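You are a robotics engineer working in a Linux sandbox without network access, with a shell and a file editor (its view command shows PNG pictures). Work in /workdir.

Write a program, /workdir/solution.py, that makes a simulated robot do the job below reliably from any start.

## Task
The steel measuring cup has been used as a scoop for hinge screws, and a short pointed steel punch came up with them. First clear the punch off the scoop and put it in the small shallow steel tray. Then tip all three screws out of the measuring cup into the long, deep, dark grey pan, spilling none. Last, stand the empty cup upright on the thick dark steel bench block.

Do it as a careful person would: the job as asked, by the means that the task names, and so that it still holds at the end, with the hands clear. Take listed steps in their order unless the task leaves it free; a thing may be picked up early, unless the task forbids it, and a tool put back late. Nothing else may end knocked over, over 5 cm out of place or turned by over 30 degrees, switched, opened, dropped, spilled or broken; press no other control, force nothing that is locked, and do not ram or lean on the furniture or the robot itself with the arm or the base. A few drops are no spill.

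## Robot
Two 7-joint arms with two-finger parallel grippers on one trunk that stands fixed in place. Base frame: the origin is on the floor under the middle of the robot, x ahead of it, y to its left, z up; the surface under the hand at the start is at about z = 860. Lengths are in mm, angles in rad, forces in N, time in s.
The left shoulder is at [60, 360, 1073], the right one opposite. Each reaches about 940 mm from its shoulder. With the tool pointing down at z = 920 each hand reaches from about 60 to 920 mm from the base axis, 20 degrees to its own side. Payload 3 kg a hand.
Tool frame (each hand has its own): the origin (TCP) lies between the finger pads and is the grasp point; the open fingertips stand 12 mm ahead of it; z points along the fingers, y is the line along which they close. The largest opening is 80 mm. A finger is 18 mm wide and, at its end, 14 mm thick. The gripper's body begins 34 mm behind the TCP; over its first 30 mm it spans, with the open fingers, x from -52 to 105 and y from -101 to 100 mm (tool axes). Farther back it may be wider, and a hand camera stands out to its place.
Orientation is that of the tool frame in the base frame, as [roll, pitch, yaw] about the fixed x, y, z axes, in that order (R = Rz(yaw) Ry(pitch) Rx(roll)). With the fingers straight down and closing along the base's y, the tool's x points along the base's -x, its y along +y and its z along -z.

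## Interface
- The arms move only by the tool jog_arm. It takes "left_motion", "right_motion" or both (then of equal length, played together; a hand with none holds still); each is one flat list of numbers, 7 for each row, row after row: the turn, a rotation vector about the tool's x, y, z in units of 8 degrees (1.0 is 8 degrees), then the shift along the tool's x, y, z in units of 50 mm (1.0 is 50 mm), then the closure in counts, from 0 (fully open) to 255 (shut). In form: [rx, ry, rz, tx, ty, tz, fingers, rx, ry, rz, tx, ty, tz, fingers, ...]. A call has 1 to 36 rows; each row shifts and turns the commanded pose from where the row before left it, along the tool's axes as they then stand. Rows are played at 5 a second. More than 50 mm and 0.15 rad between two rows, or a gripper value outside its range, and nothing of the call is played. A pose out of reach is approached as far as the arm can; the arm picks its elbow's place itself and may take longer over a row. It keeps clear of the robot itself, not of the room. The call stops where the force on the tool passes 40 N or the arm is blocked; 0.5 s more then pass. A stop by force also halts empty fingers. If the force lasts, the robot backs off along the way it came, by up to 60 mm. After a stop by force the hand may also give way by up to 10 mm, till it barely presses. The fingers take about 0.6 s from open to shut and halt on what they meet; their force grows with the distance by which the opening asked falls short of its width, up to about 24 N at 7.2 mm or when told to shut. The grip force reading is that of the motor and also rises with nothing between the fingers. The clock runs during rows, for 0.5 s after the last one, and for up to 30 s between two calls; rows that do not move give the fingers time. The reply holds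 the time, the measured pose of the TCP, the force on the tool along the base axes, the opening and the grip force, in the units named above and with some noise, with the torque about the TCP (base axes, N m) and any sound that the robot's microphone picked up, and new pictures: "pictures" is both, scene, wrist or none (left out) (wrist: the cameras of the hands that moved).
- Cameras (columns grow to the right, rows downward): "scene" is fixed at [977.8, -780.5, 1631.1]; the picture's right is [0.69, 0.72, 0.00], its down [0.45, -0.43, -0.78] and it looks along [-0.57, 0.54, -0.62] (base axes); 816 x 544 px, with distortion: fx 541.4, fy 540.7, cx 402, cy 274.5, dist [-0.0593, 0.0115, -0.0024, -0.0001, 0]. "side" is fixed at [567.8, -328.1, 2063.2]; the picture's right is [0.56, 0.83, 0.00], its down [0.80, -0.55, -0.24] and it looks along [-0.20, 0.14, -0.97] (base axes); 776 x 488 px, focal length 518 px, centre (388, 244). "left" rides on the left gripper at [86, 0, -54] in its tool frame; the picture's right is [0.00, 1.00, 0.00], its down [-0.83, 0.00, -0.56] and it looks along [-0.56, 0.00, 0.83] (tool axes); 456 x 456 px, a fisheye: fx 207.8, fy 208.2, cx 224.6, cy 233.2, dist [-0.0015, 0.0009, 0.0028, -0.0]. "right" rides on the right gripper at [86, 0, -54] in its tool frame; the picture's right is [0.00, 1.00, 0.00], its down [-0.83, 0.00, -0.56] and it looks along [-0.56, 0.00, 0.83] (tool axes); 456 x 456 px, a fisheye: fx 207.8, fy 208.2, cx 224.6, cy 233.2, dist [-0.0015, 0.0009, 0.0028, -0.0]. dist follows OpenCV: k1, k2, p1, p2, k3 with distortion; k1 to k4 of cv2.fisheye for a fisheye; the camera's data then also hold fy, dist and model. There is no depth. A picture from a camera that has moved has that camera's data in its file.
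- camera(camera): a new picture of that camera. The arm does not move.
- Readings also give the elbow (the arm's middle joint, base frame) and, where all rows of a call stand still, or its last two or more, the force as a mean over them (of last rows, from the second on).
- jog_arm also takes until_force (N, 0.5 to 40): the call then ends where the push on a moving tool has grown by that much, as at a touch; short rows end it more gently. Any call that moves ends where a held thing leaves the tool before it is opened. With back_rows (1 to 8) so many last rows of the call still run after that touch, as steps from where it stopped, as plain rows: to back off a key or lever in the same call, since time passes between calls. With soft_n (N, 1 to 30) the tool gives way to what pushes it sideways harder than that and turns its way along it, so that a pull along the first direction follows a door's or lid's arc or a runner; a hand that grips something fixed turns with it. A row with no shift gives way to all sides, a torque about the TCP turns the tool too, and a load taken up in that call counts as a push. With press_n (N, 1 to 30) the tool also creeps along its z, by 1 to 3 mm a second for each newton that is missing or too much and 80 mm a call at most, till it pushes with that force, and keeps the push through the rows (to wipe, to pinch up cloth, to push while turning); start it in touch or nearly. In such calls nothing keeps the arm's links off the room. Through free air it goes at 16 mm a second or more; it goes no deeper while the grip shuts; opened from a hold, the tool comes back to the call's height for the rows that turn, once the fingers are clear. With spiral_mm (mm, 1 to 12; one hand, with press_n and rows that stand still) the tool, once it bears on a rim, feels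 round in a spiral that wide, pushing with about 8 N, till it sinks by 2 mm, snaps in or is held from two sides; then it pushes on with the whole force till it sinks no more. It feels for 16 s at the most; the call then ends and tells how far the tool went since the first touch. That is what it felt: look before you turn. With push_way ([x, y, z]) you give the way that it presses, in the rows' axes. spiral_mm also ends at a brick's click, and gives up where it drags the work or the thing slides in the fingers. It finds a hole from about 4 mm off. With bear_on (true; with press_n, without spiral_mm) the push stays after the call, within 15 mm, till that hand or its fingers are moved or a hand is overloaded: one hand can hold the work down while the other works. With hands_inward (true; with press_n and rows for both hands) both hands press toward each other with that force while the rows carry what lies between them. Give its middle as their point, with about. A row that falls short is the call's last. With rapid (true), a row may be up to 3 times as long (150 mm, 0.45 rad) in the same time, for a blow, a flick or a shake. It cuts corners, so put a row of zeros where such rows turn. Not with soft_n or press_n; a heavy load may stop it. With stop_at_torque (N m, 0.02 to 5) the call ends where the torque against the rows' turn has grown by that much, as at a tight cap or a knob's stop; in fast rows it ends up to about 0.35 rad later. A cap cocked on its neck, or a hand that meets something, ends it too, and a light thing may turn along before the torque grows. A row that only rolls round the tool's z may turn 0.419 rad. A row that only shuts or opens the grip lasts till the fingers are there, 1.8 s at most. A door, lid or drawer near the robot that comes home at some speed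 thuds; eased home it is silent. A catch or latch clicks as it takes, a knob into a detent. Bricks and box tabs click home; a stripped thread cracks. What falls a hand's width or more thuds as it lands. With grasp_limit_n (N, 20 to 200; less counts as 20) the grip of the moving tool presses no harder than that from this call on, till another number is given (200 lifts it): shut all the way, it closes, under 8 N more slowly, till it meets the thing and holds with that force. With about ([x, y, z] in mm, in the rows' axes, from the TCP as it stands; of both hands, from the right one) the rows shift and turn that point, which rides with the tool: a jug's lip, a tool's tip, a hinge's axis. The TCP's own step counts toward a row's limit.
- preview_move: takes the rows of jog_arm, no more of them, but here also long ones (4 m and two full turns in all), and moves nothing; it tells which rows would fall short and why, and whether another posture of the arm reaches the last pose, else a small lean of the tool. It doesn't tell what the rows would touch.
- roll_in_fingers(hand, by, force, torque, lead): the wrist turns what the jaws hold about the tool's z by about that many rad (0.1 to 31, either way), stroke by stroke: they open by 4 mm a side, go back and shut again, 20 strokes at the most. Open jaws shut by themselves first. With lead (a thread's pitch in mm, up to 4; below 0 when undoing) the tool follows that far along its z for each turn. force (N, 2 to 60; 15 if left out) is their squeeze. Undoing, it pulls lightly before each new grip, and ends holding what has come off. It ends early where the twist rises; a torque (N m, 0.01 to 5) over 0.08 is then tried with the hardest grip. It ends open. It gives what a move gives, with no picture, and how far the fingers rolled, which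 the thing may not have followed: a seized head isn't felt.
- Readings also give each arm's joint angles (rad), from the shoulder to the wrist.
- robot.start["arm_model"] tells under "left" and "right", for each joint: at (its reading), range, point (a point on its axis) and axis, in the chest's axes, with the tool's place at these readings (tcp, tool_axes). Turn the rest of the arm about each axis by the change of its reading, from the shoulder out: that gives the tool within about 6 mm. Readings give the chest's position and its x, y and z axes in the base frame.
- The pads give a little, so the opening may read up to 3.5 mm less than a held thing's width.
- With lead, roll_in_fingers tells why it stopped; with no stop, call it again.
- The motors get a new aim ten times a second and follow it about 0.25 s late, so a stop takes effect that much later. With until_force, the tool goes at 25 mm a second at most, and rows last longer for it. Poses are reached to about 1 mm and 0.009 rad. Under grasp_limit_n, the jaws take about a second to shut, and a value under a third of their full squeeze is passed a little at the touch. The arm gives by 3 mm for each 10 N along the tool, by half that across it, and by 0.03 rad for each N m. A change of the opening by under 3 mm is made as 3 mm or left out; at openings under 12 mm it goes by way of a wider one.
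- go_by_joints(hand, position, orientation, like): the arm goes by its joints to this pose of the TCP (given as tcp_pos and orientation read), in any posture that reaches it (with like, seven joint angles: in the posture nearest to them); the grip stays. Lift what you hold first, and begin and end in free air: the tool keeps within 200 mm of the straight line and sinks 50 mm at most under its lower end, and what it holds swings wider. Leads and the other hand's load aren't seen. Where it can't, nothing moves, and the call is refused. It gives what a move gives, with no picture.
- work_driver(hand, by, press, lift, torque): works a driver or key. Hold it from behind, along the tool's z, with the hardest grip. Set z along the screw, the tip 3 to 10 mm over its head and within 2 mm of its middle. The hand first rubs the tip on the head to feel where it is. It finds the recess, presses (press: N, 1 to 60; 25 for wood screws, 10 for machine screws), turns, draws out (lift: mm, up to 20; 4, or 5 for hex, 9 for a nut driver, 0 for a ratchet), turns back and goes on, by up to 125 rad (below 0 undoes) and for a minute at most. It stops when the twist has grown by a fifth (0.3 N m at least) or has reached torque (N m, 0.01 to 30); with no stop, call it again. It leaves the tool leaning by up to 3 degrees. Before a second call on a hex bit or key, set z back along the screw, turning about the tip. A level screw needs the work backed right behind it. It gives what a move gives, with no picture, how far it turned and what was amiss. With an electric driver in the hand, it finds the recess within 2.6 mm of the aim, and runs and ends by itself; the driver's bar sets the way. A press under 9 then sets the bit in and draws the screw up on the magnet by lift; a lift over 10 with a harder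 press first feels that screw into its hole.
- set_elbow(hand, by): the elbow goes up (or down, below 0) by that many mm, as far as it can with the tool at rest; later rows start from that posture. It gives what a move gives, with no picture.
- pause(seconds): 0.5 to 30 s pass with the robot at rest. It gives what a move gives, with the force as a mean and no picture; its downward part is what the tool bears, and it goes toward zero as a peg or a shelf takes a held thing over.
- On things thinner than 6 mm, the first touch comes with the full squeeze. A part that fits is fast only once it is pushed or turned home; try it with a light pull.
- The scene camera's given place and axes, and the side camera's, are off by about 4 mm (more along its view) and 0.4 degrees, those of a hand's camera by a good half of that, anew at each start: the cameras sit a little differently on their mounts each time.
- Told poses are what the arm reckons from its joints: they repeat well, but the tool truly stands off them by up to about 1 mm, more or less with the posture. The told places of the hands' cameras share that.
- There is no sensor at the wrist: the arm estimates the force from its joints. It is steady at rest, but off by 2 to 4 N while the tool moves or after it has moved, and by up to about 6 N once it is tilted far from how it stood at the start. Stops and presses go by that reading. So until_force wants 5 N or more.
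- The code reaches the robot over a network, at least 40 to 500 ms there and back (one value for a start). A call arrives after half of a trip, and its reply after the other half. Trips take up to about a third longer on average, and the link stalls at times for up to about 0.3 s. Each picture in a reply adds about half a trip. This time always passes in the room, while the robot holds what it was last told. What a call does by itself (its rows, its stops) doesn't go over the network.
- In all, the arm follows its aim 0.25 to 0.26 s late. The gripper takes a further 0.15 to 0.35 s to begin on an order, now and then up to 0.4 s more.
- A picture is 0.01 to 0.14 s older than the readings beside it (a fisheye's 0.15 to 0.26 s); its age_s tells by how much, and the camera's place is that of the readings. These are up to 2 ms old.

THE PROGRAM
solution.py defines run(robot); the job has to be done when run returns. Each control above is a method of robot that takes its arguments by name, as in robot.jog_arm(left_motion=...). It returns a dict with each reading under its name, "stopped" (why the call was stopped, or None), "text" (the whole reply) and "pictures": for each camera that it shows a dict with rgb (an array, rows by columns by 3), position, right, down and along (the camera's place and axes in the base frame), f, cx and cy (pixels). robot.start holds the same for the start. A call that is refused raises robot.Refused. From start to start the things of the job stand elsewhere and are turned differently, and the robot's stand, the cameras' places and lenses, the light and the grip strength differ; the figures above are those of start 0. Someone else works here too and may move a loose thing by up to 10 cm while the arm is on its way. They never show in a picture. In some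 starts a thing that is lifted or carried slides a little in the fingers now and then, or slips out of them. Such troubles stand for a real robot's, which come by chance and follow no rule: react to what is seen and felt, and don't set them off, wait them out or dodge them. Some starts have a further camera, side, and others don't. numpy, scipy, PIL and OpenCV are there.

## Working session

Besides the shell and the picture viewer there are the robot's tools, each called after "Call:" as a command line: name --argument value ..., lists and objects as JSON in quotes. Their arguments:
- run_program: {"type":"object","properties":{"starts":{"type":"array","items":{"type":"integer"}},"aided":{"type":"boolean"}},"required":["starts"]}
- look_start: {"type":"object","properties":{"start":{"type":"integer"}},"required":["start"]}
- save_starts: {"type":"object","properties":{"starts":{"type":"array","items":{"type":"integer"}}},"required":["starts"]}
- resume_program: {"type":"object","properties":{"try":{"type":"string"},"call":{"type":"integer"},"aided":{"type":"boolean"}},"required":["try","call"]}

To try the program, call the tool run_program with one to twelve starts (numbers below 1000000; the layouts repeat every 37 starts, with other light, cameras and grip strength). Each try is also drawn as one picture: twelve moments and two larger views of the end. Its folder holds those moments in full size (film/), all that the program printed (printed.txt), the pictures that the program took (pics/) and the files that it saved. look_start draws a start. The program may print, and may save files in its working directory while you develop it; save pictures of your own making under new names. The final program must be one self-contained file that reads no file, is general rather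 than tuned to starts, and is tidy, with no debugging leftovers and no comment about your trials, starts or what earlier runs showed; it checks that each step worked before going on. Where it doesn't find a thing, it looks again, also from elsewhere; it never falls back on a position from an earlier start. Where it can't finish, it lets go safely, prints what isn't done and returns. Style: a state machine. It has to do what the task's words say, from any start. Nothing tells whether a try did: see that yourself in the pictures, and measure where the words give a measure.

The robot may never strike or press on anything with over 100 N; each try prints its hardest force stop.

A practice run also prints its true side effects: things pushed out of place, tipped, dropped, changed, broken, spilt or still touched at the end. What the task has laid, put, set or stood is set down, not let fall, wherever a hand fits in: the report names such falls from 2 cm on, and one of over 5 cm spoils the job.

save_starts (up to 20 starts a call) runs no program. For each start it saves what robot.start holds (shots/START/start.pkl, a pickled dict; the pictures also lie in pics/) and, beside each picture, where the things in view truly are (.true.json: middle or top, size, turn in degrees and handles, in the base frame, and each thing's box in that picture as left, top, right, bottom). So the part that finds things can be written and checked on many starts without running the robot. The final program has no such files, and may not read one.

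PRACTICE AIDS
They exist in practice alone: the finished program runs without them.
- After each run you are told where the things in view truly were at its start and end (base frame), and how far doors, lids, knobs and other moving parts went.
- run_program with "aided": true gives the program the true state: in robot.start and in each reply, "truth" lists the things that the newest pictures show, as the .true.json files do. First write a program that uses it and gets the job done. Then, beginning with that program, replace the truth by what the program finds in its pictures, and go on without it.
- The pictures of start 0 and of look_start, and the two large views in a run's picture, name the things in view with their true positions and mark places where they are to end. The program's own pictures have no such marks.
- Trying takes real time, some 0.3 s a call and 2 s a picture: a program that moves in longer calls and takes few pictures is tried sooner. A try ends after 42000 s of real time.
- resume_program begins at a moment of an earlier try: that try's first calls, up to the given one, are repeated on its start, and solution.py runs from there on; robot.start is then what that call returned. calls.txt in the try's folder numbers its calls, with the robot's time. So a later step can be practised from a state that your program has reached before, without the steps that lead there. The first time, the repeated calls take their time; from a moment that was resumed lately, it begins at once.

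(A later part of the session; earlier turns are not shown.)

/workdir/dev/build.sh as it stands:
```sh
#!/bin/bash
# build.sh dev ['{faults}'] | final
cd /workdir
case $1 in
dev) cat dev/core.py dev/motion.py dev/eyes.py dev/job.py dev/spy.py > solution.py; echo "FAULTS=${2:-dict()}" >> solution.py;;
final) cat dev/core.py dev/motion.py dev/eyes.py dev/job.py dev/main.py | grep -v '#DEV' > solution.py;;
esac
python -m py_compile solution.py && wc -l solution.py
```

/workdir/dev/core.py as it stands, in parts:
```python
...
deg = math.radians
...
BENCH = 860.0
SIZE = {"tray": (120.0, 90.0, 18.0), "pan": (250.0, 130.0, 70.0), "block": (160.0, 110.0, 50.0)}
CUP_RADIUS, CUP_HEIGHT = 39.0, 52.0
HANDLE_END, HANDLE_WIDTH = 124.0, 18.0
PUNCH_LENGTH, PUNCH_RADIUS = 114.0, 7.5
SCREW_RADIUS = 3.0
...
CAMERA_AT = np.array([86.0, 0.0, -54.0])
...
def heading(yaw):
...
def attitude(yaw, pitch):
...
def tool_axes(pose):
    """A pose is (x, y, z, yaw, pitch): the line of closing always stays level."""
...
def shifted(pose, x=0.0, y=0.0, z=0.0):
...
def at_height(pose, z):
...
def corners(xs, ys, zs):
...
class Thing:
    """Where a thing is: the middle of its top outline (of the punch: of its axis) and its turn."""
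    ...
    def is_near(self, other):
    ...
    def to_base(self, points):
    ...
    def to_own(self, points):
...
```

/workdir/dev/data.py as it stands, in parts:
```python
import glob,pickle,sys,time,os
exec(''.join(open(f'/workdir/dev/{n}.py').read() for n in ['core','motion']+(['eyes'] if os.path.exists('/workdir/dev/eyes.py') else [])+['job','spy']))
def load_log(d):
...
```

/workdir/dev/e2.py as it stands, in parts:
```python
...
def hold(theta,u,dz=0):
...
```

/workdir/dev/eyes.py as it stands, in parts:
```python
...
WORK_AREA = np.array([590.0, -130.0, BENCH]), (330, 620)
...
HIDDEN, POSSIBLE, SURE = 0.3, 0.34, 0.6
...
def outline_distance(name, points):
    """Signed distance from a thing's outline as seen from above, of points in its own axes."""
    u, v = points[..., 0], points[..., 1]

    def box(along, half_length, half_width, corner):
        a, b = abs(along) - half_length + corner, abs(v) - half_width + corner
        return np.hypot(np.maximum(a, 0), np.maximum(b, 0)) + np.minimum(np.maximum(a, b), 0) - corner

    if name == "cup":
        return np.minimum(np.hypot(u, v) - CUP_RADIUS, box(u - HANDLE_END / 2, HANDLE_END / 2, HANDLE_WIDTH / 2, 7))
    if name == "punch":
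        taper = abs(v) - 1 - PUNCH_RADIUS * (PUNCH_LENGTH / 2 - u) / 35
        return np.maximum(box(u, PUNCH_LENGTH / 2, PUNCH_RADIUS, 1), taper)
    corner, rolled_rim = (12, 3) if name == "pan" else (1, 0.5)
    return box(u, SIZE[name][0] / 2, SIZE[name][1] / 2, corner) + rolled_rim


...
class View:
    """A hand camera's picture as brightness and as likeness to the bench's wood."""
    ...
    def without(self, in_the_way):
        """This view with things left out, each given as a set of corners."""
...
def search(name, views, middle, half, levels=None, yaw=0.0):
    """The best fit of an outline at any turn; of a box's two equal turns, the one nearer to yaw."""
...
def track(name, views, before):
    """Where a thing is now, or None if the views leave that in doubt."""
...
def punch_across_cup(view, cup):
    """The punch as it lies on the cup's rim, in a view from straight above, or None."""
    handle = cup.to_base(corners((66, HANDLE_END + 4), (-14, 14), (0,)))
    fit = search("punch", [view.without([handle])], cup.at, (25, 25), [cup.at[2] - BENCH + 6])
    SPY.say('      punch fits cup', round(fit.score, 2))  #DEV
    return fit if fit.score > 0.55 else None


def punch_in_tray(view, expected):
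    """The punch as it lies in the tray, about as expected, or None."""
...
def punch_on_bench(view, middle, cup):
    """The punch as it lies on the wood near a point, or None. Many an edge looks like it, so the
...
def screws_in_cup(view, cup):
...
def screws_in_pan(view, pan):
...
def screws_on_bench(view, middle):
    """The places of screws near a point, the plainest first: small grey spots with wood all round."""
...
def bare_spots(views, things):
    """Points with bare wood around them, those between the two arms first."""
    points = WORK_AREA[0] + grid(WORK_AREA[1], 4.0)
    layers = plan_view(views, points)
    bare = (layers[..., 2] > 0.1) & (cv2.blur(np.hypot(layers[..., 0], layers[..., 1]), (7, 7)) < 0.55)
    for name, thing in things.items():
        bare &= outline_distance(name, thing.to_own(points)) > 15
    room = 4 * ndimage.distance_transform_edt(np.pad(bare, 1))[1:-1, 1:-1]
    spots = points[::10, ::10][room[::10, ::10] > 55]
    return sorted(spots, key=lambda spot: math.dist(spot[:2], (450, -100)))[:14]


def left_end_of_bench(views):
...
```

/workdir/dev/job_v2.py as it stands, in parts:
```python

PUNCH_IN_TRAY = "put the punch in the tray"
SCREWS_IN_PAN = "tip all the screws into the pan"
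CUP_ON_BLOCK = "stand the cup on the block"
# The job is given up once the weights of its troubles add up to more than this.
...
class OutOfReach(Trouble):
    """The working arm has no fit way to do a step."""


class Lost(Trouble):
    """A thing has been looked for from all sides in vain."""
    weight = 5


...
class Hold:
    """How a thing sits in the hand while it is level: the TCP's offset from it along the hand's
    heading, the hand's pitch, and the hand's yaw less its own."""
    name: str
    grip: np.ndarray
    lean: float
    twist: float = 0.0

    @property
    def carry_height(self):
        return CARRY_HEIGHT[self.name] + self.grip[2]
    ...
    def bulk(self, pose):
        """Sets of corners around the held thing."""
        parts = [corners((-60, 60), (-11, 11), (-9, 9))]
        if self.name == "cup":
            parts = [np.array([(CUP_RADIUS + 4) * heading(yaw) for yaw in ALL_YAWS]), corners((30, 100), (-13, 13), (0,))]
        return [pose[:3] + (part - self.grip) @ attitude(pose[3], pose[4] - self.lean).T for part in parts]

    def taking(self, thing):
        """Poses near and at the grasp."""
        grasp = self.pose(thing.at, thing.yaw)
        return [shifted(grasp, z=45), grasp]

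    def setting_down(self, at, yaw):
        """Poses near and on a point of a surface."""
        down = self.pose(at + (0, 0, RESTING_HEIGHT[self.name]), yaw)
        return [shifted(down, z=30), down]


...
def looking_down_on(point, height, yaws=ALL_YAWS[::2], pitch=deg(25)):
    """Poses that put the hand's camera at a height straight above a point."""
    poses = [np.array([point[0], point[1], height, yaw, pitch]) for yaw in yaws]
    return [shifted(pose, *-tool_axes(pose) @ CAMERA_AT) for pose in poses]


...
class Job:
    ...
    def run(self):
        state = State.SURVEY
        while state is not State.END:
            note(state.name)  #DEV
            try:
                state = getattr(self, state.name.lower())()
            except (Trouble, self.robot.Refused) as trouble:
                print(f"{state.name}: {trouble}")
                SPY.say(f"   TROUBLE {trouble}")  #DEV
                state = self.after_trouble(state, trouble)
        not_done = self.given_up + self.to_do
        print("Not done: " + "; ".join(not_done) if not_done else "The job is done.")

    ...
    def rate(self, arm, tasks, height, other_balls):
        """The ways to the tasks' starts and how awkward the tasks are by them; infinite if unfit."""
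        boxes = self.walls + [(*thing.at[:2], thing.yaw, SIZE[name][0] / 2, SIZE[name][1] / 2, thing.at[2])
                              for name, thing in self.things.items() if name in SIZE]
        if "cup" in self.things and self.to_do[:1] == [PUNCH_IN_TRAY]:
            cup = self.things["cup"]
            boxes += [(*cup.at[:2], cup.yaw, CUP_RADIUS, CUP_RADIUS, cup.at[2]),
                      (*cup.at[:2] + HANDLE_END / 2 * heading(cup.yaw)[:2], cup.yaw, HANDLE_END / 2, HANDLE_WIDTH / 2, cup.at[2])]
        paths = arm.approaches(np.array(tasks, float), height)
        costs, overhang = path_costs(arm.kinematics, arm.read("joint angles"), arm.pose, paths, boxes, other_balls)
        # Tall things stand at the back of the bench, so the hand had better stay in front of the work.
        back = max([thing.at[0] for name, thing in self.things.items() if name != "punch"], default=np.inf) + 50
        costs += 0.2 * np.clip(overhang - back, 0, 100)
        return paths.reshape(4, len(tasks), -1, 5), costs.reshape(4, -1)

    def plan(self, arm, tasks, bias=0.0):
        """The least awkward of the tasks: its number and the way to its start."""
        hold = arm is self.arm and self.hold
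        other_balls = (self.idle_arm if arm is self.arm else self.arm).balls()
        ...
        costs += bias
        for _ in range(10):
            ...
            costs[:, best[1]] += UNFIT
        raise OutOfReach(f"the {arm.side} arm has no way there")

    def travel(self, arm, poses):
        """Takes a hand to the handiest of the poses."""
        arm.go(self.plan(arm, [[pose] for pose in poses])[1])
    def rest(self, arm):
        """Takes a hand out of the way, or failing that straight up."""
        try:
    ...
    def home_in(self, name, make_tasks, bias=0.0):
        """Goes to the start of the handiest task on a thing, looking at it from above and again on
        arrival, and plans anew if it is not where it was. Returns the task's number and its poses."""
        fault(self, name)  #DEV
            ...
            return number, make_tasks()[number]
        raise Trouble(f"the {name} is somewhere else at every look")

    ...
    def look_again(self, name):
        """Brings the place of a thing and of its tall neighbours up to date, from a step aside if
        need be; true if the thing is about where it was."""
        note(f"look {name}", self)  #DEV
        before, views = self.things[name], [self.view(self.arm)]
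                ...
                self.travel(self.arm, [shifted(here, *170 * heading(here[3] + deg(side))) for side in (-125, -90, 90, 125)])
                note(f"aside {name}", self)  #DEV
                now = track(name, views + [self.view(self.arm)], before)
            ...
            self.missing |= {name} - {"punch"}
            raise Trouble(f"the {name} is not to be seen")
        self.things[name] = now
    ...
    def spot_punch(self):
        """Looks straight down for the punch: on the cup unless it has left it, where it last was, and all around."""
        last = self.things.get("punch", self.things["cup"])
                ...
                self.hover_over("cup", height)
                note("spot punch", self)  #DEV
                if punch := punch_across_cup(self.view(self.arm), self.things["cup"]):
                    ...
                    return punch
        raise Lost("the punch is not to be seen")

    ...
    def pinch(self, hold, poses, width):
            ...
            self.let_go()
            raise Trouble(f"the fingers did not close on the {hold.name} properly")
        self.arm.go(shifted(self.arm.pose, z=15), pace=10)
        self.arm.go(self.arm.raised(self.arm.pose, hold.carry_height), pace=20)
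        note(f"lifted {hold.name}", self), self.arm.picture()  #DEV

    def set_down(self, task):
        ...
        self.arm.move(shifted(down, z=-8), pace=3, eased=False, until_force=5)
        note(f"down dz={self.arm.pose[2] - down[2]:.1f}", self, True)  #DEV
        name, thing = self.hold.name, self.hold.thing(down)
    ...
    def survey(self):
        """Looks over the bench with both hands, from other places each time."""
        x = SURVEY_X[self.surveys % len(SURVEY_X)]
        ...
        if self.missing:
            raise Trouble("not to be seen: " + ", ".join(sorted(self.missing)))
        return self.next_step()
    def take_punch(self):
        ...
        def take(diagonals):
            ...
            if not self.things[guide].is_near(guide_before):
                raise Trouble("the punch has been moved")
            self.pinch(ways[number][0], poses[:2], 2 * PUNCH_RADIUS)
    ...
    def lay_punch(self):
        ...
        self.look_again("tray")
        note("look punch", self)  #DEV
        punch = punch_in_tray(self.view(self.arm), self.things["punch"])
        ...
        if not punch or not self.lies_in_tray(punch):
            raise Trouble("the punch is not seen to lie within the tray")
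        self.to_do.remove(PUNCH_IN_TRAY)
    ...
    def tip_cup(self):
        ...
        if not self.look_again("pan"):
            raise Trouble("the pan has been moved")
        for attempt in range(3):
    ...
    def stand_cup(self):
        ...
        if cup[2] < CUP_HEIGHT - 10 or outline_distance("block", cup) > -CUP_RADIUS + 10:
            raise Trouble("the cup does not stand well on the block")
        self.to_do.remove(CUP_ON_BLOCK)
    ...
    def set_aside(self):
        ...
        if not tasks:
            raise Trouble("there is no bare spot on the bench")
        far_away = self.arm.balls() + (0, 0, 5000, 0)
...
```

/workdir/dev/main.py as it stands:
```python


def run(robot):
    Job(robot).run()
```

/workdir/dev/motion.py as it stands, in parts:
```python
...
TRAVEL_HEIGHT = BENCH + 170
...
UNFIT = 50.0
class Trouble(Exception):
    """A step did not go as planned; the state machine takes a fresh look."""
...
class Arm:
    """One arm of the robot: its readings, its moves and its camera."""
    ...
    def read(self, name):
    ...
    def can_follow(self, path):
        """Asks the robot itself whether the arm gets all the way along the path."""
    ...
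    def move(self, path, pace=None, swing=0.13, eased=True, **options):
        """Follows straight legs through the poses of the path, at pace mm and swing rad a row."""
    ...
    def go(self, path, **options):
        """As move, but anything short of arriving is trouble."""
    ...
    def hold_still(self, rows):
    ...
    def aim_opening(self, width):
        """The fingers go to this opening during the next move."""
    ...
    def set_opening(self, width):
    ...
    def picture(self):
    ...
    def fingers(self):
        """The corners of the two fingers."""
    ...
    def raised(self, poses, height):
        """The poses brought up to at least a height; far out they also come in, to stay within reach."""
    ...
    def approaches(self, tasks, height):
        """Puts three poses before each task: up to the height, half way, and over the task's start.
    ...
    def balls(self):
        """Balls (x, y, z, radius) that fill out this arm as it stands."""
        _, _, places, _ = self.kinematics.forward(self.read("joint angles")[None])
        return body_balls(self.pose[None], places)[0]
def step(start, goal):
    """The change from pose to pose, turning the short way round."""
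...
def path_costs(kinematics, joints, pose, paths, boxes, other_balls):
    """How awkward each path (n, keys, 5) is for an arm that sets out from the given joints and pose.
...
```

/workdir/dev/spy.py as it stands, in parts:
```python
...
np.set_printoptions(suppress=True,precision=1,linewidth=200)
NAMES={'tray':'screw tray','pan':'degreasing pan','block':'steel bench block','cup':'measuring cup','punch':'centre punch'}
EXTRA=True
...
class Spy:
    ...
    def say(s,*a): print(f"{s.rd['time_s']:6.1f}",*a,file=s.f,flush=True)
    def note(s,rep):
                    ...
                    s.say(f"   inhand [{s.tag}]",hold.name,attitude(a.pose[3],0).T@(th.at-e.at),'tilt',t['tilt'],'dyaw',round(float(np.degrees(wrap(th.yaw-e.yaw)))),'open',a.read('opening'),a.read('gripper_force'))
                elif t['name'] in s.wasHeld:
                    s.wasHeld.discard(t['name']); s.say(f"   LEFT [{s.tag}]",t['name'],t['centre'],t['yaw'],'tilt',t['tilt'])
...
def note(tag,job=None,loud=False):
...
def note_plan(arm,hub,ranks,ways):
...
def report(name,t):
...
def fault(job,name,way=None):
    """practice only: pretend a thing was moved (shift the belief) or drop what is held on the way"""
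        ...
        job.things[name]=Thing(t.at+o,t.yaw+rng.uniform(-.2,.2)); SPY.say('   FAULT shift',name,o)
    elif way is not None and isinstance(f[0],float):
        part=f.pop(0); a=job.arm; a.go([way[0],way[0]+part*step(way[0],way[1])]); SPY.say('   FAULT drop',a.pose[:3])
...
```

```bash
cd /workdir; cat > dev/job.py <<'E'


PUNCH_IN_TRAY = "put the punch in the tray"
SCREWS_IN_PAN = "tip all the screws into the pan"
CUP_ON_BLOCK = "stand the cup on the block"
SCREWS_SEEN = "see that the screws lie in the pan"
# Steps that are put in when they are needed.
SCREWS_BACK = "put spilled screws back into the cup"
CUP_AWAY = "move the cup out of the way"
# The job is given up once the weights of its troubles add up to more than this.
PATIENCE = 20

CARRY_HEIGHT = {"punch": BENCH + 108, "screw": BENCH + 108, "cup": BENCH + 142}
RESTING_HEIGHT = {"punch": PUNCH_RADIUS, "screw": SCREW_RADIUS, "cup": CUP_HEIGHT}
# The opening with which a thing is taken and left, and the range of it in a sound grip.
OPENING = {"punch": 30, "screw": 27, "cup": 45}
SOUND_GRIP = {"punch": (11, 19), "screw": (1.5, 16), "cup": (16.9, 22)}
REST = {"left": (400, 330, 1280), "right": (300, -640, 1250)}
SURVEY_X, SURVEY_Y = (470, 560, 400), {"left": (0, 260), "right": (-250, -500)}
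LOOKS_AROUND = np.array([(0, 0), (-120, 0), (0, 120), (120, 0), (0, -120)])
# The punch is too long to lie straight in the tray, so it goes along a diagonal.
DIAGONALS = np.radians([34, -34, 146, -146])
# How far the cup is tipped, degrees, and how high its lip then is over the pan's rim.
TIPPING = [(0, 72), (25, 64), (50, 50), (70, 35), (90, 20), (105, 20), (120, 20)]
ALL_YAWS = np.radians(np.arange(0, 360, 15))


class OutOfReach(Trouble):
    """The working arm has no fit way to do a step."""


class Lost(Trouble):
    """A thing has been looked for from all sides in vain."""
    weight = 7


@dataclass
class Hold:
    """How a thing sits in the hand while it is level: the TCP's offset from it along the hand's
    heading, the hand's pitch, and the hand's yaw less its own."""
    name: str
    grip: np.ndarray
    lean: float
    twist: float = 0.0

    @property
    def carry_height(self):
        return CARRY_HEIGHT[self.name] + self.grip[2]

    def pose(self, at, yaw, tip=0.0):
        yaw = yaw + self.twist
        return np.array([*(at + attitude(yaw, -tip) @ self.grip), yaw, self.lean - tip])

    def thing(self, pose):
        return Thing(pose[:3] - attitude(pose[3], pose[4] - self.lean) @ self.grip, pose[3] - self.twist)

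    def bulk(self, pose):
        """Sets of corners around the held thing."""
        parts = {"screw": [], "punch": [corners((-60, 60), (-11, 11), (-9, 9))],
                 "cup": [np.array([(CUP_RADIUS + 4) * heading(yaw) for yaw in ALL_YAWS]), corners((30, 100), (-13, 13), (0,))]}
        return [pose[:3] + (part - self.grip) @ attitude(pose[3], pose[4] - self.lean).T for part in parts[self.name]]

    def taking(self, at, yaw):
        """Poses near and at the grasp."""
        grasp = self.pose(at, yaw)
        return [shifted(grasp, z=45), grasp]

    def setting_down(self, at, yaw, near=30):
        """Poses near and on a point of a surface."""
        down = self.pose(at + (0, 0, RESTING_HEIGHT[self.name]), yaw)
        return [shifted(down, z=near), down]


# The cup is pinched by the edges of its handle, with the camera looking into it.
CUP_HOLDS = [Hold("cup", np.array([70.0, 0.0, -2.0]), deg(lean)) for lean in (45, 35)]
# The punch is pinched at its balance point, either way round, the hand leaning along it as reach asks.
PUNCH_HOLDS = [Hold("punch", np.array([-12 * way, 0, 7 + 3 * abs(math.sin(lean))]), way * lean, twist)
               for way, twist in ((1, 0.0), (-1, np.pi)) for lean in np.radians([-33, -25, -15, 0, 15, 25])]
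# A screw is pinched with the very fingertips.
SCREW_HOLDS = [Hold("screw", np.array([0.0, 0.0, height]), deg(lean)) for lean, height in ((0, 10), (12, 11))]


def looking_down_on(point, height, yaws=ALL_YAWS[::2], pitch=deg(25)):
    """Poses that put the hand's camera at a height straight above a point."""
    poses = [np.array([point[0], point[1], height, yaw, pitch]) for yaw in yaws]
    return [shifted(pose, *-tool_axes(pose) @ CAMERA_AT) for pose in poses]


class State(Enum):
    SURVEY = auto()
    TAKE_PUNCH = auto()
    LAY_PUNCH = auto()
    TAKE_CUP = auto()
    TIP_CUP = auto()
    STAND_CUP = auto()
    INSPECT_PAN = auto()
    TAKE_SCREW = auto()
    RETURN_SCREW = auto()
    SET_ASIDE = auto()
    CHANGE_ARMS = auto()
    FINISH = auto()
    END = auto()


# For each step, the state for an empty hand and the state for a full one.
STEPS = {PUNCH_IN_TRAY: (State.TAKE_PUNCH, State.LAY_PUNCH),
         SCREWS_IN_PAN: (State.TAKE_CUP, State.TIP_CUP),
         CUP_ON_BLOCK: (State.TAKE_CUP, State.STAND_CUP),
         SCREWS_SEEN: (State.INSPECT_PAN, State.SET_ASIDE),
         SCREWS_BACK: (State.TAKE_SCREW, State.RETURN_SCREW),
         CUP_AWAY: (State.TAKE_CUP, State.SET_ASIDE)}


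class Job:
    """The state machine: each state is a method that does its part or raises Trouble."""

    def __init__(self, robot):
        self.robot = robot
        readings = dict(robot.start)
        self.arm, self.idle_arm = Arm(robot, "left", readings), Arm(robot, "right", readings)
        self.hold, self.wrong_arm = None, False
        self.things, self.missing = {}, {"pan", "block", "tray", "cup"}
        self.overview, self.walls = [], []
        self.spill_looks, self.screws_tried = [], []
        self.to_do, self.given_up = [PUNCH_IN_TRAY, SCREWS_IN_PAN, CUP_ON_BLOCK, SCREWS_SEEN], []
        self.troubles = self.surveys = 0

    def run(self):
        state = State.SURVEY
        while state is not State.END:
            note(state.name)  #DEV
            try:
                getattr(self, state.name.lower())()
            except (Trouble, self.robot.Refused) as trouble:
                print(f"{state.name}: {trouble}")
                SPY.say(f"   TROUBLE {trouble}")  #DEV
                self.take_stock(trouble)
            state = self.state_after(state)
        not_done = self.given_up + self.to_do
        print("Not done: " + "; ".join(not_done) if not_done else "The job is done.")

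    def state_after(self, state):
        if state is State.FINISH:
            return State.END
        at_an_end = self.troubles > PATIENCE or not self.to_do
        if self.hold and (at_an_end or self.wrong_arm or not self.holds_well):
            return State.SET_ASIDE if self.troubles <= PATIENCE + 6 else State.FINISH
        if at_an_end:
            return State.FINISH
        if self.wrong_arm:
            return State.CHANGE_ARMS
        return State.SURVEY if self.missing else STEPS[self.to_do[0]][self.hold is not None]

    def take_stock(self, trouble):
        """Works out what a trouble means for the steps to come."""
        self.troubles += getattr(trouble, "weight", 1)
        if self.hold and not self.arm.gripping:
            self.note_fall()
        elif self.hold:
            self.arm.move([*self.arm.pose[:4], self.hold.lean], swing=0.1)
        if isinstance(trouble, OutOfReach):
            if self.cup_is_in_the_way():
                self.to_do.insert(0, CUP_AWAY)
            else:
                self.wrong_arm = True

    def note_fall(self):
        name, fallen = self.hold.name, self.hold.thing(self.arm.pose)
        fallen.at[2] = BENCH + RESTING_HEIGHT[name]
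        self.things[name], self.hold = fallen, None
        if name != "punch" and SCREWS_IN_PAN in self.to_do:
            self.spill_looks += list(fallen.at[:2] + LOOKS_AROUND)
            if SCREWS_BACK not in self.to_do:
                self.to_do.insert(0, SCREWS_BACK)
        self.arm.hold_still(5)

    def cup_is_in_the_way(self):
        """True if what is to be picked up next lies on the bench close by the cup."""
        if self.hold or not self.to_do:
            return False
        wanted = self.things.get({PUNCH_IN_TRAY: "punch", SCREWS_BACK: "screw"}.get(self.to_do[0]))
        return bool(wanted) and wanted.at[2] < BENCH + 20 and outline_distance("cup", self.things["cup"].to_own(wanted.at)) < 90

    @property
    def holds_well(self):
        least, most = SOUND_GRIP[self.hold.name]
        return least < self.arm.read("opening") < most

    # Planning

    def obstacles(self):
        """Boxes that the arms have to keep clear of."""
        boxes = [(*thing.at[:2], thing.yaw, SIZE[name][0] / 2, SIZE[name][1] / 2, thing.at[2])
                 for name, thing in self.things.items() if name in SIZE]
        cup = self.things.get("cup")
        if cup and not (self.to_do and STEPS[self.to_do[0]][0] is State.TAKE_CUP):
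            handle = cup.at + HANDLE_END / 2 * heading(cup.yaw)
            boxes += [(*cup.at[:2], cup.yaw, CUP_RADIUS, CUP_RADIUS, cup.at[2]),
                      (*handle[:2], cup.yaw, HANDLE_END / 2, HANDLE_WIDTH / 2, cup.at[2])]
        return boxes + self.walls

    def rate(self, arm, tasks, height, other_balls):
        """The ways to the tasks' starts and how awkward the tasks are by them; infinite if unfit."""
        paths = arm.approaches(np.array(tasks, float), height)
        costs, overhang = path_costs(arm.kinematics, arm.read("joint angles"), arm.pose, paths, self.obstacles(), other_balls)
        # Tall things stand at the back of the bench, so the hand had better stay in front of the work.
        back = max([thing.at[0] for name, thing in self.things.items() if name != "punch"], default=np.inf) + 50
        costs += 0.2 * np.clip(overhang - back, 0, 100)
        return paths.reshape(4, len(tasks), -1, 5), costs.reshape(4, -1)

    def plan(self, arm, tasks, bias=0.0):
        """The least awkward of the tasks: its number and the way to its start."""
        height = TRAVEL_HEIGHT
        if arm is self.arm and self.hold:
            height = self.hold.carry_height + (0 if self.holds_well else 30)
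        other_balls = (self.idle_arm if arm is self.arm else self.arm).balls()
        paths, costs = self.rate(arm, tasks, height, other_balls)
        note_plan(arm, None, (costs + bias).ravel(), paths)  #DEV
        costs += bias
        for _ in range(10):
            best = np.unravel_index(costs.argmin(), costs.shape)
            if costs[best] == np.inf:
                break
            if arm.can_follow(paths[best]):
                return best[1], paths[best][:4]
            costs[best] = np.inf
            costs[:, best[1]] += UNFIT
        raise OutOfReach(f"the {arm.side} arm has no way there")

    def travel(self, arm, poses):
        """Takes a hand to the handiest of the poses."""
        arm.go(self.plan(arm, [[pose] for pose in poses])[1])

    def rest(self, arm):
        """Takes a hand out of the way, or failing that straight up."""
        try:
            self.travel(arm, [(*REST[arm.side], yaw, 0) for yaw in ALL_YAWS[::2]])
        except OutOfReach:
            arm.move(arm.raised(arm.pose, REST[arm.side][2]))

    def home_in(self, name, make_tasks, bias=0.0):
        """Goes to the start of the handiest task on a thing, looking at it from above and again on
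        arrival, and plans anew if it is not where it was. Returns the task's number and its poses."""
        fault(self, name)  #DEV
        for _ in range(4):
            number, way = self.plan(self.arm, make_tasks(), bias)
            way = fault(self, name, way)  #DEV
            self.arm.go(way[:3])
            if not self.look_again(name):
                continue
            if way[3, 2] < way[2, 2] - 10:
                self.arm.go(make_tasks()[number][0], pace=20)
                if not self.look_again(name):
                    continue
            return number, make_tasks()[number]
        raise Trouble(f"the {name} is somewhere else at every look")

    # Looking

    def view(self, arm):
        view = View(arm.picture())
        held = self.hold.bulk(arm.pose) if self.hold and arm is self.arm else []
        return view.without(arm.fingers() + held)

    def look_again(self, name):
        """Brings the place of a thing and of its tall neighbours up to date, from a step aside if
        need be; true if the thing is about where it was."""
        note(f"look {name}", self)  #DEV
        before, views = self.things[name], [self.view(self.arm)]
        for other in ("pan", "block"):
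            thing = self.things[other]
            if name not in ("pan", "block") and math.dist(thing.at[:2], before.at[:2]) < 280:
                now = track(other, views, thing) or thing
                self.things[other] = thing if now.is_near(thing) else now
        now = track(name, views, before)
        if now is None:
            here = self.arm.pose
            with suppress(OutOfReach):
                self.travel(self.arm, [shifted(here, *170 * heading(here[3] + deg(side))) for side in (-125, -90, 90, 125)])
                note(f"aside {name}", self)  #DEV
                now = track(name, views + [self.view(self.arm)], before)
            if now and now.is_near(before):
                self.travel(self.arm, [here])
        if now is None:
            self.missing |= {name} - {"punch"}
            raise Trouble(f"the {name} is not to be seen")
        self.things[name] = now
        report(name, now)  #DEV
        return now.is_near(before)

    def hover_over(self, name, height):
        """Puts the hand's camera straight above a thing."""
        for _ in range(3):
            self.travel(self.arm, looking_down_on(self.things[name].at, height))
            if self.look_again(name):
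                return
        raise Trouble(f"the {name} is somewhere else at every look")

    def spot_punch(self):
        """Looks straight down for the punch: on the cup unless it has left it, where it last was, and all around."""
        last = self.things.get("punch", self.things["cup"])
        if math.dist(last.at[:2], self.things["cup"].at[:2]) < 110:
            for height in (1120, 1160):
                self.hover_over("cup", height)
                note("spot punch", self)  #DEV
                if punch := punch_across_cup(self.view(self.arm), self.things["cup"]):
                    return punch
        over_tray = outline_distance("tray", self.things["tray"].to_own(last.at)) < 0
        for middle in last.at[:2] + LOOKS_AROUND:
            with suppress(OutOfReach):
                self.travel(self.arm, looking_down_on(middle, 1120))
                note("spot punch", self)  #DEV
                view = self.view(self.arm)
                if punch := punch_on_bench(view, middle, self.things["cup"]) or over_tray and punch_in_tray(view, last):
                    return punch
        raise Lost("the punch is not to be seen")

    def spot_screw(self):
        """Looks around where something fell for a screw on the bench that has not been tried for, or None."""
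        while self.spill_looks:
            with suppress(OutOfReach):
                self.travel(self.arm, looking_down_on(self.spill_looks[0], 1110))
                note("spot screw", self)  #DEV
                for screw in screws_on_bench(self.view(self.arm), self.spill_looks[0]):
                    if all(math.dist(screw.at, tried.at) > 6 for tried in self.screws_tried):
                        return screw
            self.spill_looks.pop(0)
        return None

    def lies_in_tray(self, punch):
        ends = punch.to_base(corners((-PUNCH_LENGTH / 2, PUNCH_LENGTH / 2), (0,), (0,)))
        SPY.say('   ends', outline_distance("tray", self.things["tray"].to_own(ends)))  #DEV
        return outline_distance("tray", self.things["tray"].to_own(ends)).max() < 2

    # Handling

    def pick_up(self, hold, task):
        self.arm.go(task, pace=15)
        self.arm.set_opening(0)
        self.hold = hold
        SPY.say('   pinch', hold.name, self.arm.read("opening"))  #DEV
        if not self.holds_well:
            self.let_go()
            raise Trouble(f"the fingers did not close on the {hold.name} properly")
        self.arm.go(shifted(self.arm.pose, z=15), pace=10)
        self.arm.go(self.arm.raised(self.arm.pose, hold.carry_height), pace=20)
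        note(f"lifted {hold.name}", self), self.arm.picture()  #DEV
        if not self.holds_well:
            self.set_down(task)
            raise Trouble(f"the {hold.name} has slid in the fingers")

    def set_down(self, task):
        near, down = task
        self.arm.go([near, shifted(down, z=10)], pace=12)
        self.arm.move(shifted(down, z=-8), pace=3, eased=False, until_force=5)
        note(f"down dz={self.arm.pose[2] - down[2]:.1f}", self, True)  #DEV
        name, thing = self.hold.name, self.hold.thing(down)
        self.let_go()
        self.things[name] = thing

    def let_go(self):
        self.arm.set_opening(OPENING[self.hold.name])
        self.hold = None
        self.arm.go(self.arm.raised(self.arm.pose, self.arm.pose[2] + 40), pace=20)

    # States

    def survey(self):
        """Looks over the bench with both hands, from other places each time."""
        x = SURVEY_X[self.surveys % len(SURVEY_X)]
        self.surveys += 1
        self.overview = []
        for arm in (self.arm, self.idle_arm):
            for y in SURVEY_Y[arm.side]:
                poses = looking_down_on((x, y), 1330, [0], deg(8))
                if self.hold and arm is self.arm:
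                    poses = [self.hold.pose((x, y, CARRY_HEIGHT[self.hold.name]), yaw) for yaw in ALL_YAWS[::2]]
                with suppress(OutOfReach):
                    self.travel(arm, poses)
                self.overview.append(self.view(arm))
        self.rest(self.idle_arm)
        if not self.walls:
            self.walls = [(0, left_end_of_bench(self.overview) + 560, 0, 1000, 500, 3000)]
            SPY.say('   wall', self.walls[0][1] - 500)  #DEV
        for name in sorted(self.missing):
            thing = search(name, self.overview, *WORK_AREA)
            report(name, thing)  #DEV
            if thing.score > SURE:
                self.things[name] = thing
                self.missing.remove(name)
        if self.missing:
            raise Lost("not to be seen: " + ", ".join(sorted(self.missing)))

    def take_punch(self):
        self.arm.aim_opening(OPENING["punch"])
        punch = self.things["punch"] = self.spot_punch()
        report("punch", punch)  #DEV
        if self.lies_in_tray(punch):
            self.punch_is_done()
            return
        # From close by the punch hardly stands out against the cup, so there the hand steers by the cup.
        guide = "cup" if math.dist(punch.at, self.things["cup"].at) < CUP_RADIUS else "punch"
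        guide_before = self.things[guide]

        def task(hold, diagonal):
            taking = hold.taking(punch.at + self.things[guide].at - guide_before.at, punch.yaw)
            if diagonal is None:
                return taking
            laying = self.laying(hold, diagonal)
            return [*taking, *self.arm.raised([taking[1], laying[0]], hold.carry_height), *laying]

        def take(diagonals):
            ways = [(hold, diagonal) for hold in PUNCH_HOLDS for diagonal in diagonals]
            number, poses = self.home_in(guide, lambda: [task(*way) for way in ways],
                                         [4 * abs(hold.lean) + hold.twist for hold, _ in ways])
            if not self.things[guide].is_near(guide_before):
                raise Trouble("the punch has been moved")
            self.pick_up(ways[number][0], poses[:2])

        try:
            take(DIAGONALS)
        except OutOfReach:
            take([None])

    def laying(self, hold, diagonal):
        tray = self.things["tray"]
        yaw = tray.yaw + diagonal
        return hold.setting_down(np.array([*tray.at[:2], BENCH + 2]) + 2 * heading(yaw), yaw)

    def lay_punch(self):
        _, task = self.home_in("tray", lambda: [self.laying(self.hold, diagonal) for diagonal in DIAGONALS])
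        self.set_down(task)
        self.arm.go(self.arm.raised(self.arm.pose, BENCH + 140))
        self.look_again("tray")
        note("look punch", self)  #DEV
        punch = punch_in_tray(self.view(self.arm), self.things["punch"])
        punch and report("punch", punch)  #DEV
        if not punch or not self.lies_in_tray(punch):
            raise Trouble("the punch is not seen to lie within the tray")
        self.punch_is_done()

    def punch_is_done(self):
        self.to_do.remove(PUNCH_IN_TRAY)
        del self.things["punch"]

    def take_cup(self):
        def tasks():
            return [hold.taking(self.things["cup"].at, self.things["cup"].yaw) for hold in CUP_HOLDS]

        self.arm.aim_opening(OPENING["cup"])
        number, task = self.home_in("cup", tasks, [0, UNFIT])
        self.pick_up(CUP_HOLDS[number], task)

    def tip_cup(self):
        def tasks():
            pan = self.things["pan"]
            return [[self.hold.pose(pan.at + (0, 0, lift) + attitude(yaw, -deg(tip)) @ (CUP_RADIUS, 0, 0), yaw, deg(tip))
                     for tip, lift in TIPPING] for yaw in ALL_YAWS]

        _, task = self.home_in("pan", tasks, 3 * np.sin(ALL_YAWS - self.things["pan"].yaw) ** 2)
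        if not self.holds_well:
            raise Trouble("the cup has slid in the fingers")
        self.arm.go(task[:2], swing=0.1)
        if not self.look_again("pan"):
            raise Trouble("the pan has been moved")
        for attempt in range(3):
            self.arm.go(task[1:5], swing=0.1, eased=False)
            self.arm.go(task[5:], swing=0.04, eased=False)
            self.arm.go([shifted(task[-1], z=8), task[-1]] * 3 * attempt + [task[-1]], eased=False)
            self.arm.hold_still(3)
            self.arm.go(task[-2::-1], eased=False)
            note("upright", self)  #DEV
            if not screws_in_cup(View(self.arm.picture()), self.hold.thing(self.arm.pose)):
                break
        else:
            self.given_up.append(SCREWS_IN_PAN)
        self.to_do.remove(SCREWS_IN_PAN)

    def stand_cup(self):
        _, task = self.home_in("block", lambda: [self.hold.setting_down(self.things["block"].at, yaw) for yaw in ALL_YAWS])
        self.set_down(task)
        self.arm.go(self.arm.raised(self.arm.pose, BENCH + 200))
        self.look_again("cup")
        cup = self.things["block"].to_own(self.things["cup"].at)
        if cup[2] < CUP_HEIGHT - 10 or outline_distance("block", cup) > -CUP_RADIUS + 10:
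            raise Trouble("the cup does not stand well on the block")
        self.to_do.remove(CUP_ON_BLOCK)

    def inspect_pan(self):
        self.hover_over("pan", 1070)
        note("end pan", self)  #DEV
        if not screws_in_pan(self.view(self.arm), self.things["pan"]):
            self.given_up.append(SCREWS_SEEN)
        self.to_do.remove(SCREWS_SEEN)

    def take_screw(self):
        """Picks up a screw that has jumped out of the fallen cup, if there is one."""
        self.things.pop("screw", None)
        self.arm.aim_opening(OPENING["screw"])
        self.hover_over("cup", 1120)
        screw = self.spot_screw()
        if screw is None:
            self.to_do.remove(SCREWS_BACK)
            return
        self.things["screw"] = screw
        ways = [(hold, hold.taking(screw.at, yaw)) for hold in SCREW_HOLDS for yaw in ALL_YAWS[::2]]
        number, way = self.plan(self.arm, [task for _, task in ways], [20 * hold.lean for hold, _ in ways])
        self.arm.go(way)
        self.screws_tried.append(screw)
        self.pick_up(*ways[number])

    def return_screw(self):
        """Lets the screw go just inside the cup's rim, which is as deep as the fingers fit."""
        def tasks():
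            return [self.hold.setting_down(self.things["cup"].at - (0, 0, 20), yaw, near=65) for yaw in ALL_YAWS[::2]]

        self.arm.go(self.home_in("cup", tasks)[1], pace=12)
        self.let_go()

    def set_aside(self):
        """Sets the held thing down on bare bench, where if possible the other arm can take it too."""
        note("spots", self)  #DEV
        others = {name: thing for name, thing in self.things.items() if name != self.hold.name}
        spots = bare_spots(self.overview + [self.view(self.arm)], others)
        tasks = [self.hold.setting_down(spot, yaw) for spot in spots for yaw in ALL_YAWS[::2]]
        if not tasks:
            raise Trouble("there is no bare spot on the bench")
        far_away = self.arm.balls() + (0, 0, 5000, 0)
        _, costs = self.rate(self.idle_arm, tasks, TRAVEL_HEIGHT, far_away)
        number, way = self.plan(self.arm, tasks, np.minimum(costs.min(0), 2 * UNFIT) * self.wrong_arm)
        self.arm.go(way)
        self.set_down(tasks[number])
        if CUP_AWAY in self.to_do:
            self.to_do.remove(CUP_AWAY)

    def change_arms(self):
        self.rest(self.arm)
        self.arm, self.idle_arm, self.wrong_arm = self.idle_arm, self.arm, False

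    def finish(self):
        """Lowers what is still held until it touches, lets go, and takes the hand clear."""
        if self.hold:
            lowest = self.hold.setting_down(np.array([0, 0, BENCH - 5]), 0)[1][2]
            self.arm.move(at_height(self.arm.pose, lowest), pace=5, eased=False, until_force=5)
            self.let_go()
        self.rest(self.arm)
E
python - <<'E'
p='/workdir/dev/eyes.py'; s=open(p).read()
s=s.replace("fit.score > 0.55 else","fit.score > 0.52 else")
s=s.replace('''    if name == "punch":
        taper''','''    if name == "screw":
        return np.hypot(u, v)
    if name == "punch":
        taper''')
s=s.replace('''    """Points with bare wood around them, those between the two arms first."""''','''    """Points with bare wood around them and far from what has yet to be picked up; the most central first."""''')
s=s.replace("thing.to_own(points)) > 15","thing.to_own(points)) > (15 if name in SIZE else 100)")
open(p,'w').write(s)
p='/workdir/dev/spy.py'; s=open(p).read()
s=s.replace("'punch':'centre punch'}","'punch':'centre punch','screw':'xx'}")
s=s.replace("    elif way is not None and isinstance(f[0],float):","""    elif way is None and f[0]=='spill':
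        f.pop(0); a=job.arm; h=job.hold; c=h.thing(a.pose); lip=np.array([*c.at[:2],BENCH+10])
        T=[h.pose(lip+(0,0,l)+attitude(c.yaw,-deg(t))@(CUP_RADIUS,0,0),c.yaw,deg(t)) for t,l in TIPPING]
        a.go(T[:5],swing=.1,eased=False); a.go(T[5:],swing=.04,eased=False); a.hold_still(3); a.go(T[::-1],eased=False)
        a.go(h.pose(c.at*(1,1,0)+(0,0,930)+25*heading(c.yaw),c.yaw)); SPY.say('   FAULT spill'); a.set_opening(30); a.go(shifted(a.pose,z=30)); a.set_opening(0); raise Trouble('dropped')
    elif way is not None and isinstance(f[0],float):""")
s=s.replace("                elif t['name'] in s.wasHeld:","                elif t['name']=='hinge screw':\n                    if s.tag in('spot screw','lifted screw','end pan'): s.say(f'   true screw [{s.tag}]',t['centre'])\n                elif t['name'] in s.wasHeld:")
open(p,'w').write(s)
E
dev/build.sh dev "{'pan':['spill']}"
```

```text
1205 solution.py
```

Call:
run_program --starts '[7,19,33]' --aided true

```text
start 7: the program ran to its end; ended at 531 s after 285 calls; force stops 0; side effects: none; picture: runs/018_start7/film.png
truly, at the start (base frame, mm): centre punch middle [452.0, 249.0, 918.0], turned -91.0 degrees; screw tray middle [702.0, -104.0, 869.0], turned -14.0 degrees; measuring cup middle [450.0, 292.0, 886.0], turned 90.0 degrees; degreasing pan middle [429.0, -27.0, 895.0], turned 26.0 degrees; hinge screw middle [440.0, 262.0, 870.0], turned -90.0 degrees; hinge screw middle [440.0, 238.0, 870.0], turned -90.0 degrees; steel bench block middle [354.0, -365.0, 885.0], turned -104.0 degrees; left fixing tab middle [922.0, 170.0, 1125.0], turned to 50.0 degrees (shut 0.0, open 60.0); locker box door stop middle [833.0, 208.0, 985.0], turned to 40.0 degrees (shut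 -45.0, open 60.0); locker box door panel middle [685.0, 276.0, 870.0], turned -92.0 degrees; spare locker key middle [610.0, 65.0, 862.0], turned -20.0 degrees; right fixing tab middle [922.0, -60.0, 1125.0], turned to 50.0 degrees (shut 0.0, open 60.0); locker box hinge middle [834.0, -55.0, 985.0], turned to 0.0 degrees (shut 0.0, open 95.0); steel locker box middle [940.0, 52.0, 987.0], turned -90.0 degrees
truly, at the end (base frame, mm): centre punch middle [705.0, -105.0, 869.0], turned -70.0 degrees; screw tray middle [702.0, -104.0, 869.0], turned -14.0 degrees; measuring cup middle [382.0, -334.0, 936.0], turned 45.0 degrees; degreasing pan middle [429.0, -27.0, 895.0], turned 26.0 degrees; hinge screw middle [412.0, -59.0, 868.0], turned 62.0 degrees; hinge screw middle [337.0, -52.0, 870.0], turned 47.0 degrees; hinge screw middle [330.0, -50.0, 867.0], turned 178.0 degrees; steel bench block middle [354.0, -365.0, 885.0], turned -104.0 degrees; vice jaw middle [299.0, -850.0, 930.0], slid to 0.0 (shut 0.0, open 80.0); vice screw bar middle [225.0, -850.0, 906.0], turned to 0.0 degrees (shut 0.0, open 200.0)
truly, parts that move: left fixing tab turns from 0 (shut) to 60 (open) degrees: 50 at the start, 50 to 50 on the way, 50 at the end; locker box door stop turns from -45 (shut) to 60 (open) degrees: 40 at the start, 40 to 40 on the way, 40 at the end; right fixing tab turns from 0 (shut) to 60 (open) degrees: 50 at the start, 50 to 50 on the way, 50 at the end; locker box hinge turns from 0 (shut) to 95 (open) degrees: 0 at the start, 0 to 0 on the way, 0 at the end; vice jaw slides from 0 (shut) to 80 (open) mm: 0 at the start, 0 to 0 on the way, 0 at the end; vice screw bar turns from 0 (shut) to 200 (open) degrees: 0 at the start, 0 to 0 on the way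, 0 at the end; locker box door lock barrel turns from 0 (shut) to 360 (open) degrees: -0 at the start, -0 to -0 on the way, -0 at the end; middle bench drawer slides from 0 (shut) to 320 (open) mm: 0 at the start, 0 to 0 on the way, 0 at the end
TIP_CUP: dropped
TAKE_SCREW: the left arm has no way there
TAKE_CUP: the left hand has lost what it held
The job is done.

start 19: the program ran to its end; ended at 330 s after 215 calls; force stops 0; side effects: none; picture: runs/018_start19/film.png
truly, at the start (base frame, mm): centre punch middle [401.0, 299.0, 918.0], turned -91.0 degrees; screw tray middle [674.0, 28.0, 869.0], turned 71.0 degrees; measuring cup middle [400.0, 342.0, 886.0], turned 90.0 degrees; degreasing pan middle [329.0, -25.0, 895.0], turned -80.0 degrees; hinge screw middle [390.0, 312.0, 870.0], turned -90.0 degrees; hinge screw middle [412.0, 300.0, 870.0], turned -90.0 degrees; steel bench block middle [320.0, -278.0, 885.0], turned 161.0 degrees; right fixing tab middle [872.0, -10.0, 1125.0], turned to 50.0 degrees (shut 0.0, open 60.0); locker box hinge middle [784.0, -5.0, 985.0], turned to 0.0 degrees (shut 0.0, open 95.0); screwdriver middle [607.0, -156.0, 872.0], turned -10.0 degrees; ball-peen hammer middle [674.0, -246.0, 873.0], turned -2.0 degrees; steel offcut middle [525.0, -347.0, 866.0], turned -85.0 degrees; steel locker box middle [890.0, 102.0, 987.0], turned -90.0 degrees; locker box door panel middle [635.0, 326.0, 870.0], turned -92.0 degrees; left fixing tab middle [872.0, 220.0, 1125.0], turned to 50.0 degrees (shut 0.0, open 60.0)
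truly, at the end (base frame, mm): centre punch middle [665.0, 25.0, 869.0], turned 127.0 degrees; screw tray middle [674.0, 28.0, 869.0], turned 71.0 degrees; measuring cup middle [345.0, -255.0, 936.0], turned 45.0 degrees; degreasing pan middle [329.0, -25.0, 895.0], turned -80.0 degrees; hinge screw middle [343.0, -11.0, 868.0], turned -110.0 degrees; hinge screw middle [299.0, -17.0, 868.0], turned 167.0 degrees; hinge screw middle [348.0, 53.0, 870.0], turned 81.0 degrees; steel bench block middle [320.0, -278.0, 885.0], turned 161.0 degrees; vice jaw middle [250.0, -800.0, 930.0], slid to 0.0 (shut 0.0, open 80.0); vice screw bar middle [175.0, -800.0, 906.0], turned to 0.0 degrees (shut 0.0, open 200.0)
truly, parts that move: right fixing tab turns from 0 (shut) to 60 (open) degrees: 50 at the start, 50 to 50 on the way, 50 at the end; locker box hinge turns from 0 (shut) to 95 (open) degrees: 0 at the start, 0 to 0 on the way, 0 at the end; left fixing tab turns from 0 (shut) to 60 (open) degrees: 50 at the start, 50 to 50 on the way, 50 at the end; locker box door stop turns from -45 (shut) to 60 (open) degrees: 40 at the start, 40 to 40 on the way, 40 at the end; bench grinder wheels turns from 0 (shut) to 180 (open) degrees: 0 at the start, 0 to 0 on the way, 0 at the end; bent end of the strip turns from 0 (shut) to 60 (open) degrees: 35 at the start, 35 to 35 on the way, 35 at the end; vice jaw slides from 0 (shut) to 80 (open) mm: 0 at the start, 0 to 0 on the way, 0 at the end; vice screw bar turns from 0 (shut) to 200 (open) degrees: 0 at the start, 0 to 0 on the way, 0 at the end
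TIP_CUP: dropped
The job is done.

start 33: the program ran to its end; ended at 177 s after 108 calls; force stops 1, the hardest at 54 N; side effects: none; picture: runs/018_start33/film.png
truly, at the start (base frame, mm): centre punch middle [401.0, 299.0, 918.0], turned -91.0 degrees; screw tray middle [615.0, -28.0, 869.0], turned -70.0 degrees; measuring cup middle [400.0, 342.0, 886.0], turned 90.0 degrees; degreasing pan middle [361.0, 44.0, 895.0], turned 42.0 degrees; hinge screw middle [390.0, 312.0, 870.0], turned -90.0 degrees; hinge screw middle [412.0, 300.0, 870.0], turned -90.0 degrees; steel bench block middle [380.0, -419.0, 885.0], turned -47.0 degrees; right fixing tab middle [872.0, -10.0, 1125.0], turned to 50.0 degrees (shut 0.0, open 60.0); screwdriver middle [607.0, -156.0, 872.0], turned -10.0 degrees; locker box hinge middle [784.0, -5.0, 985.0], turned to 0.0 degrees (shut 0.0, open 95.0); steel offcut middle [525.0, -347.0, 866.0], turned -85.0 degrees; locker box door stop middle [783.0, 258.0, 985.0], turned to 40.0 degrees (shut -45.0, open 60.0); locker box door panel middle [635.0, 326.0, 870.0], turned -92.0 degrees; spare locker key middle [560.0, 115.0, 862.0], turned -20.0 degrees; left fixing tab middle [872.0, 220.0, 1125.0], turned to 50.0 degrees (shut 0.0, open 60.0); ball-peen hammer middle [674.0, -246.0, 873.0], turned -2.0 degrees
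truly, at the end (base frame, mm): centre punch middle [615.0, -29.0, 869.0], turned 54.0 degrees; screw tray middle [615.0, -28.0, 869.0], turned -70.0 degrees; measuring cup middle [403.0, -384.0, 936.0], turned 61.0 degrees; degreasing pan middle [360.0, 28.0, 895.0], turned 41.0 degrees; hinge screw middle [385.0, 273.0, 864.0], turned -91.0 degrees; hinge screw middle [429.0, 224.0, 864.0], turned 91.0 degrees; steel bench block middle [380.0, -419.0, 885.0], turned -47.0 degrees; vice jaw middle [250.0, -800.0, 930.0], slid to 0.0 (shut 0.0, open 80.0); vice screw bar middle [175.0, -800.0, 906.0], turned to 0.0 degrees (shut 0.0, open 200.0)
truly, parts that move: right fixing tab turns from 0 (shut) to 60 (open) degrees: 50 at the start, 50 to 50 on the way, 50 at the end; locker box hinge turns from 0 (shut) to 95 (open) degrees: 0 at the start, 0 to 0 on the way, 0 at the end; locker box door stop turns from -45 (shut) to 60 (open) degrees: 40 at the start, 40 to 40 on the way, 40 at the end; left fixing tab turns from 0 (shut) to 60 (open) degrees: 50 at the start, 50 to 50 on the way, 50 at the end; bench grinder wheels turns from 0 (shut) to 180 (open) degrees: 0 at the start, 0 to 0 on the way, 0 at the end; bent end of the strip turns from 0 (shut) to 60 (open) degrees: 35 at the start, 35 to 35 on the way, 35 at the end; vice jaw slides from 0 (shut) to 80 (open) mm: 0 at the start, 0 to 0 on the way, 0 at the end; vice screw bar turns from 0 (shut) to 200 (open) degrees: 0 at the start, 0 to 0 on the way, 0 at the end
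TIP_CUP: the left hand did not arrive (stopped in row 13 (left hand): the force on the tool passed its limit at 54 N (the readings are from after the stop); the commanded pose is now the measured one)
Not done: see that the screws lie in the pan
```

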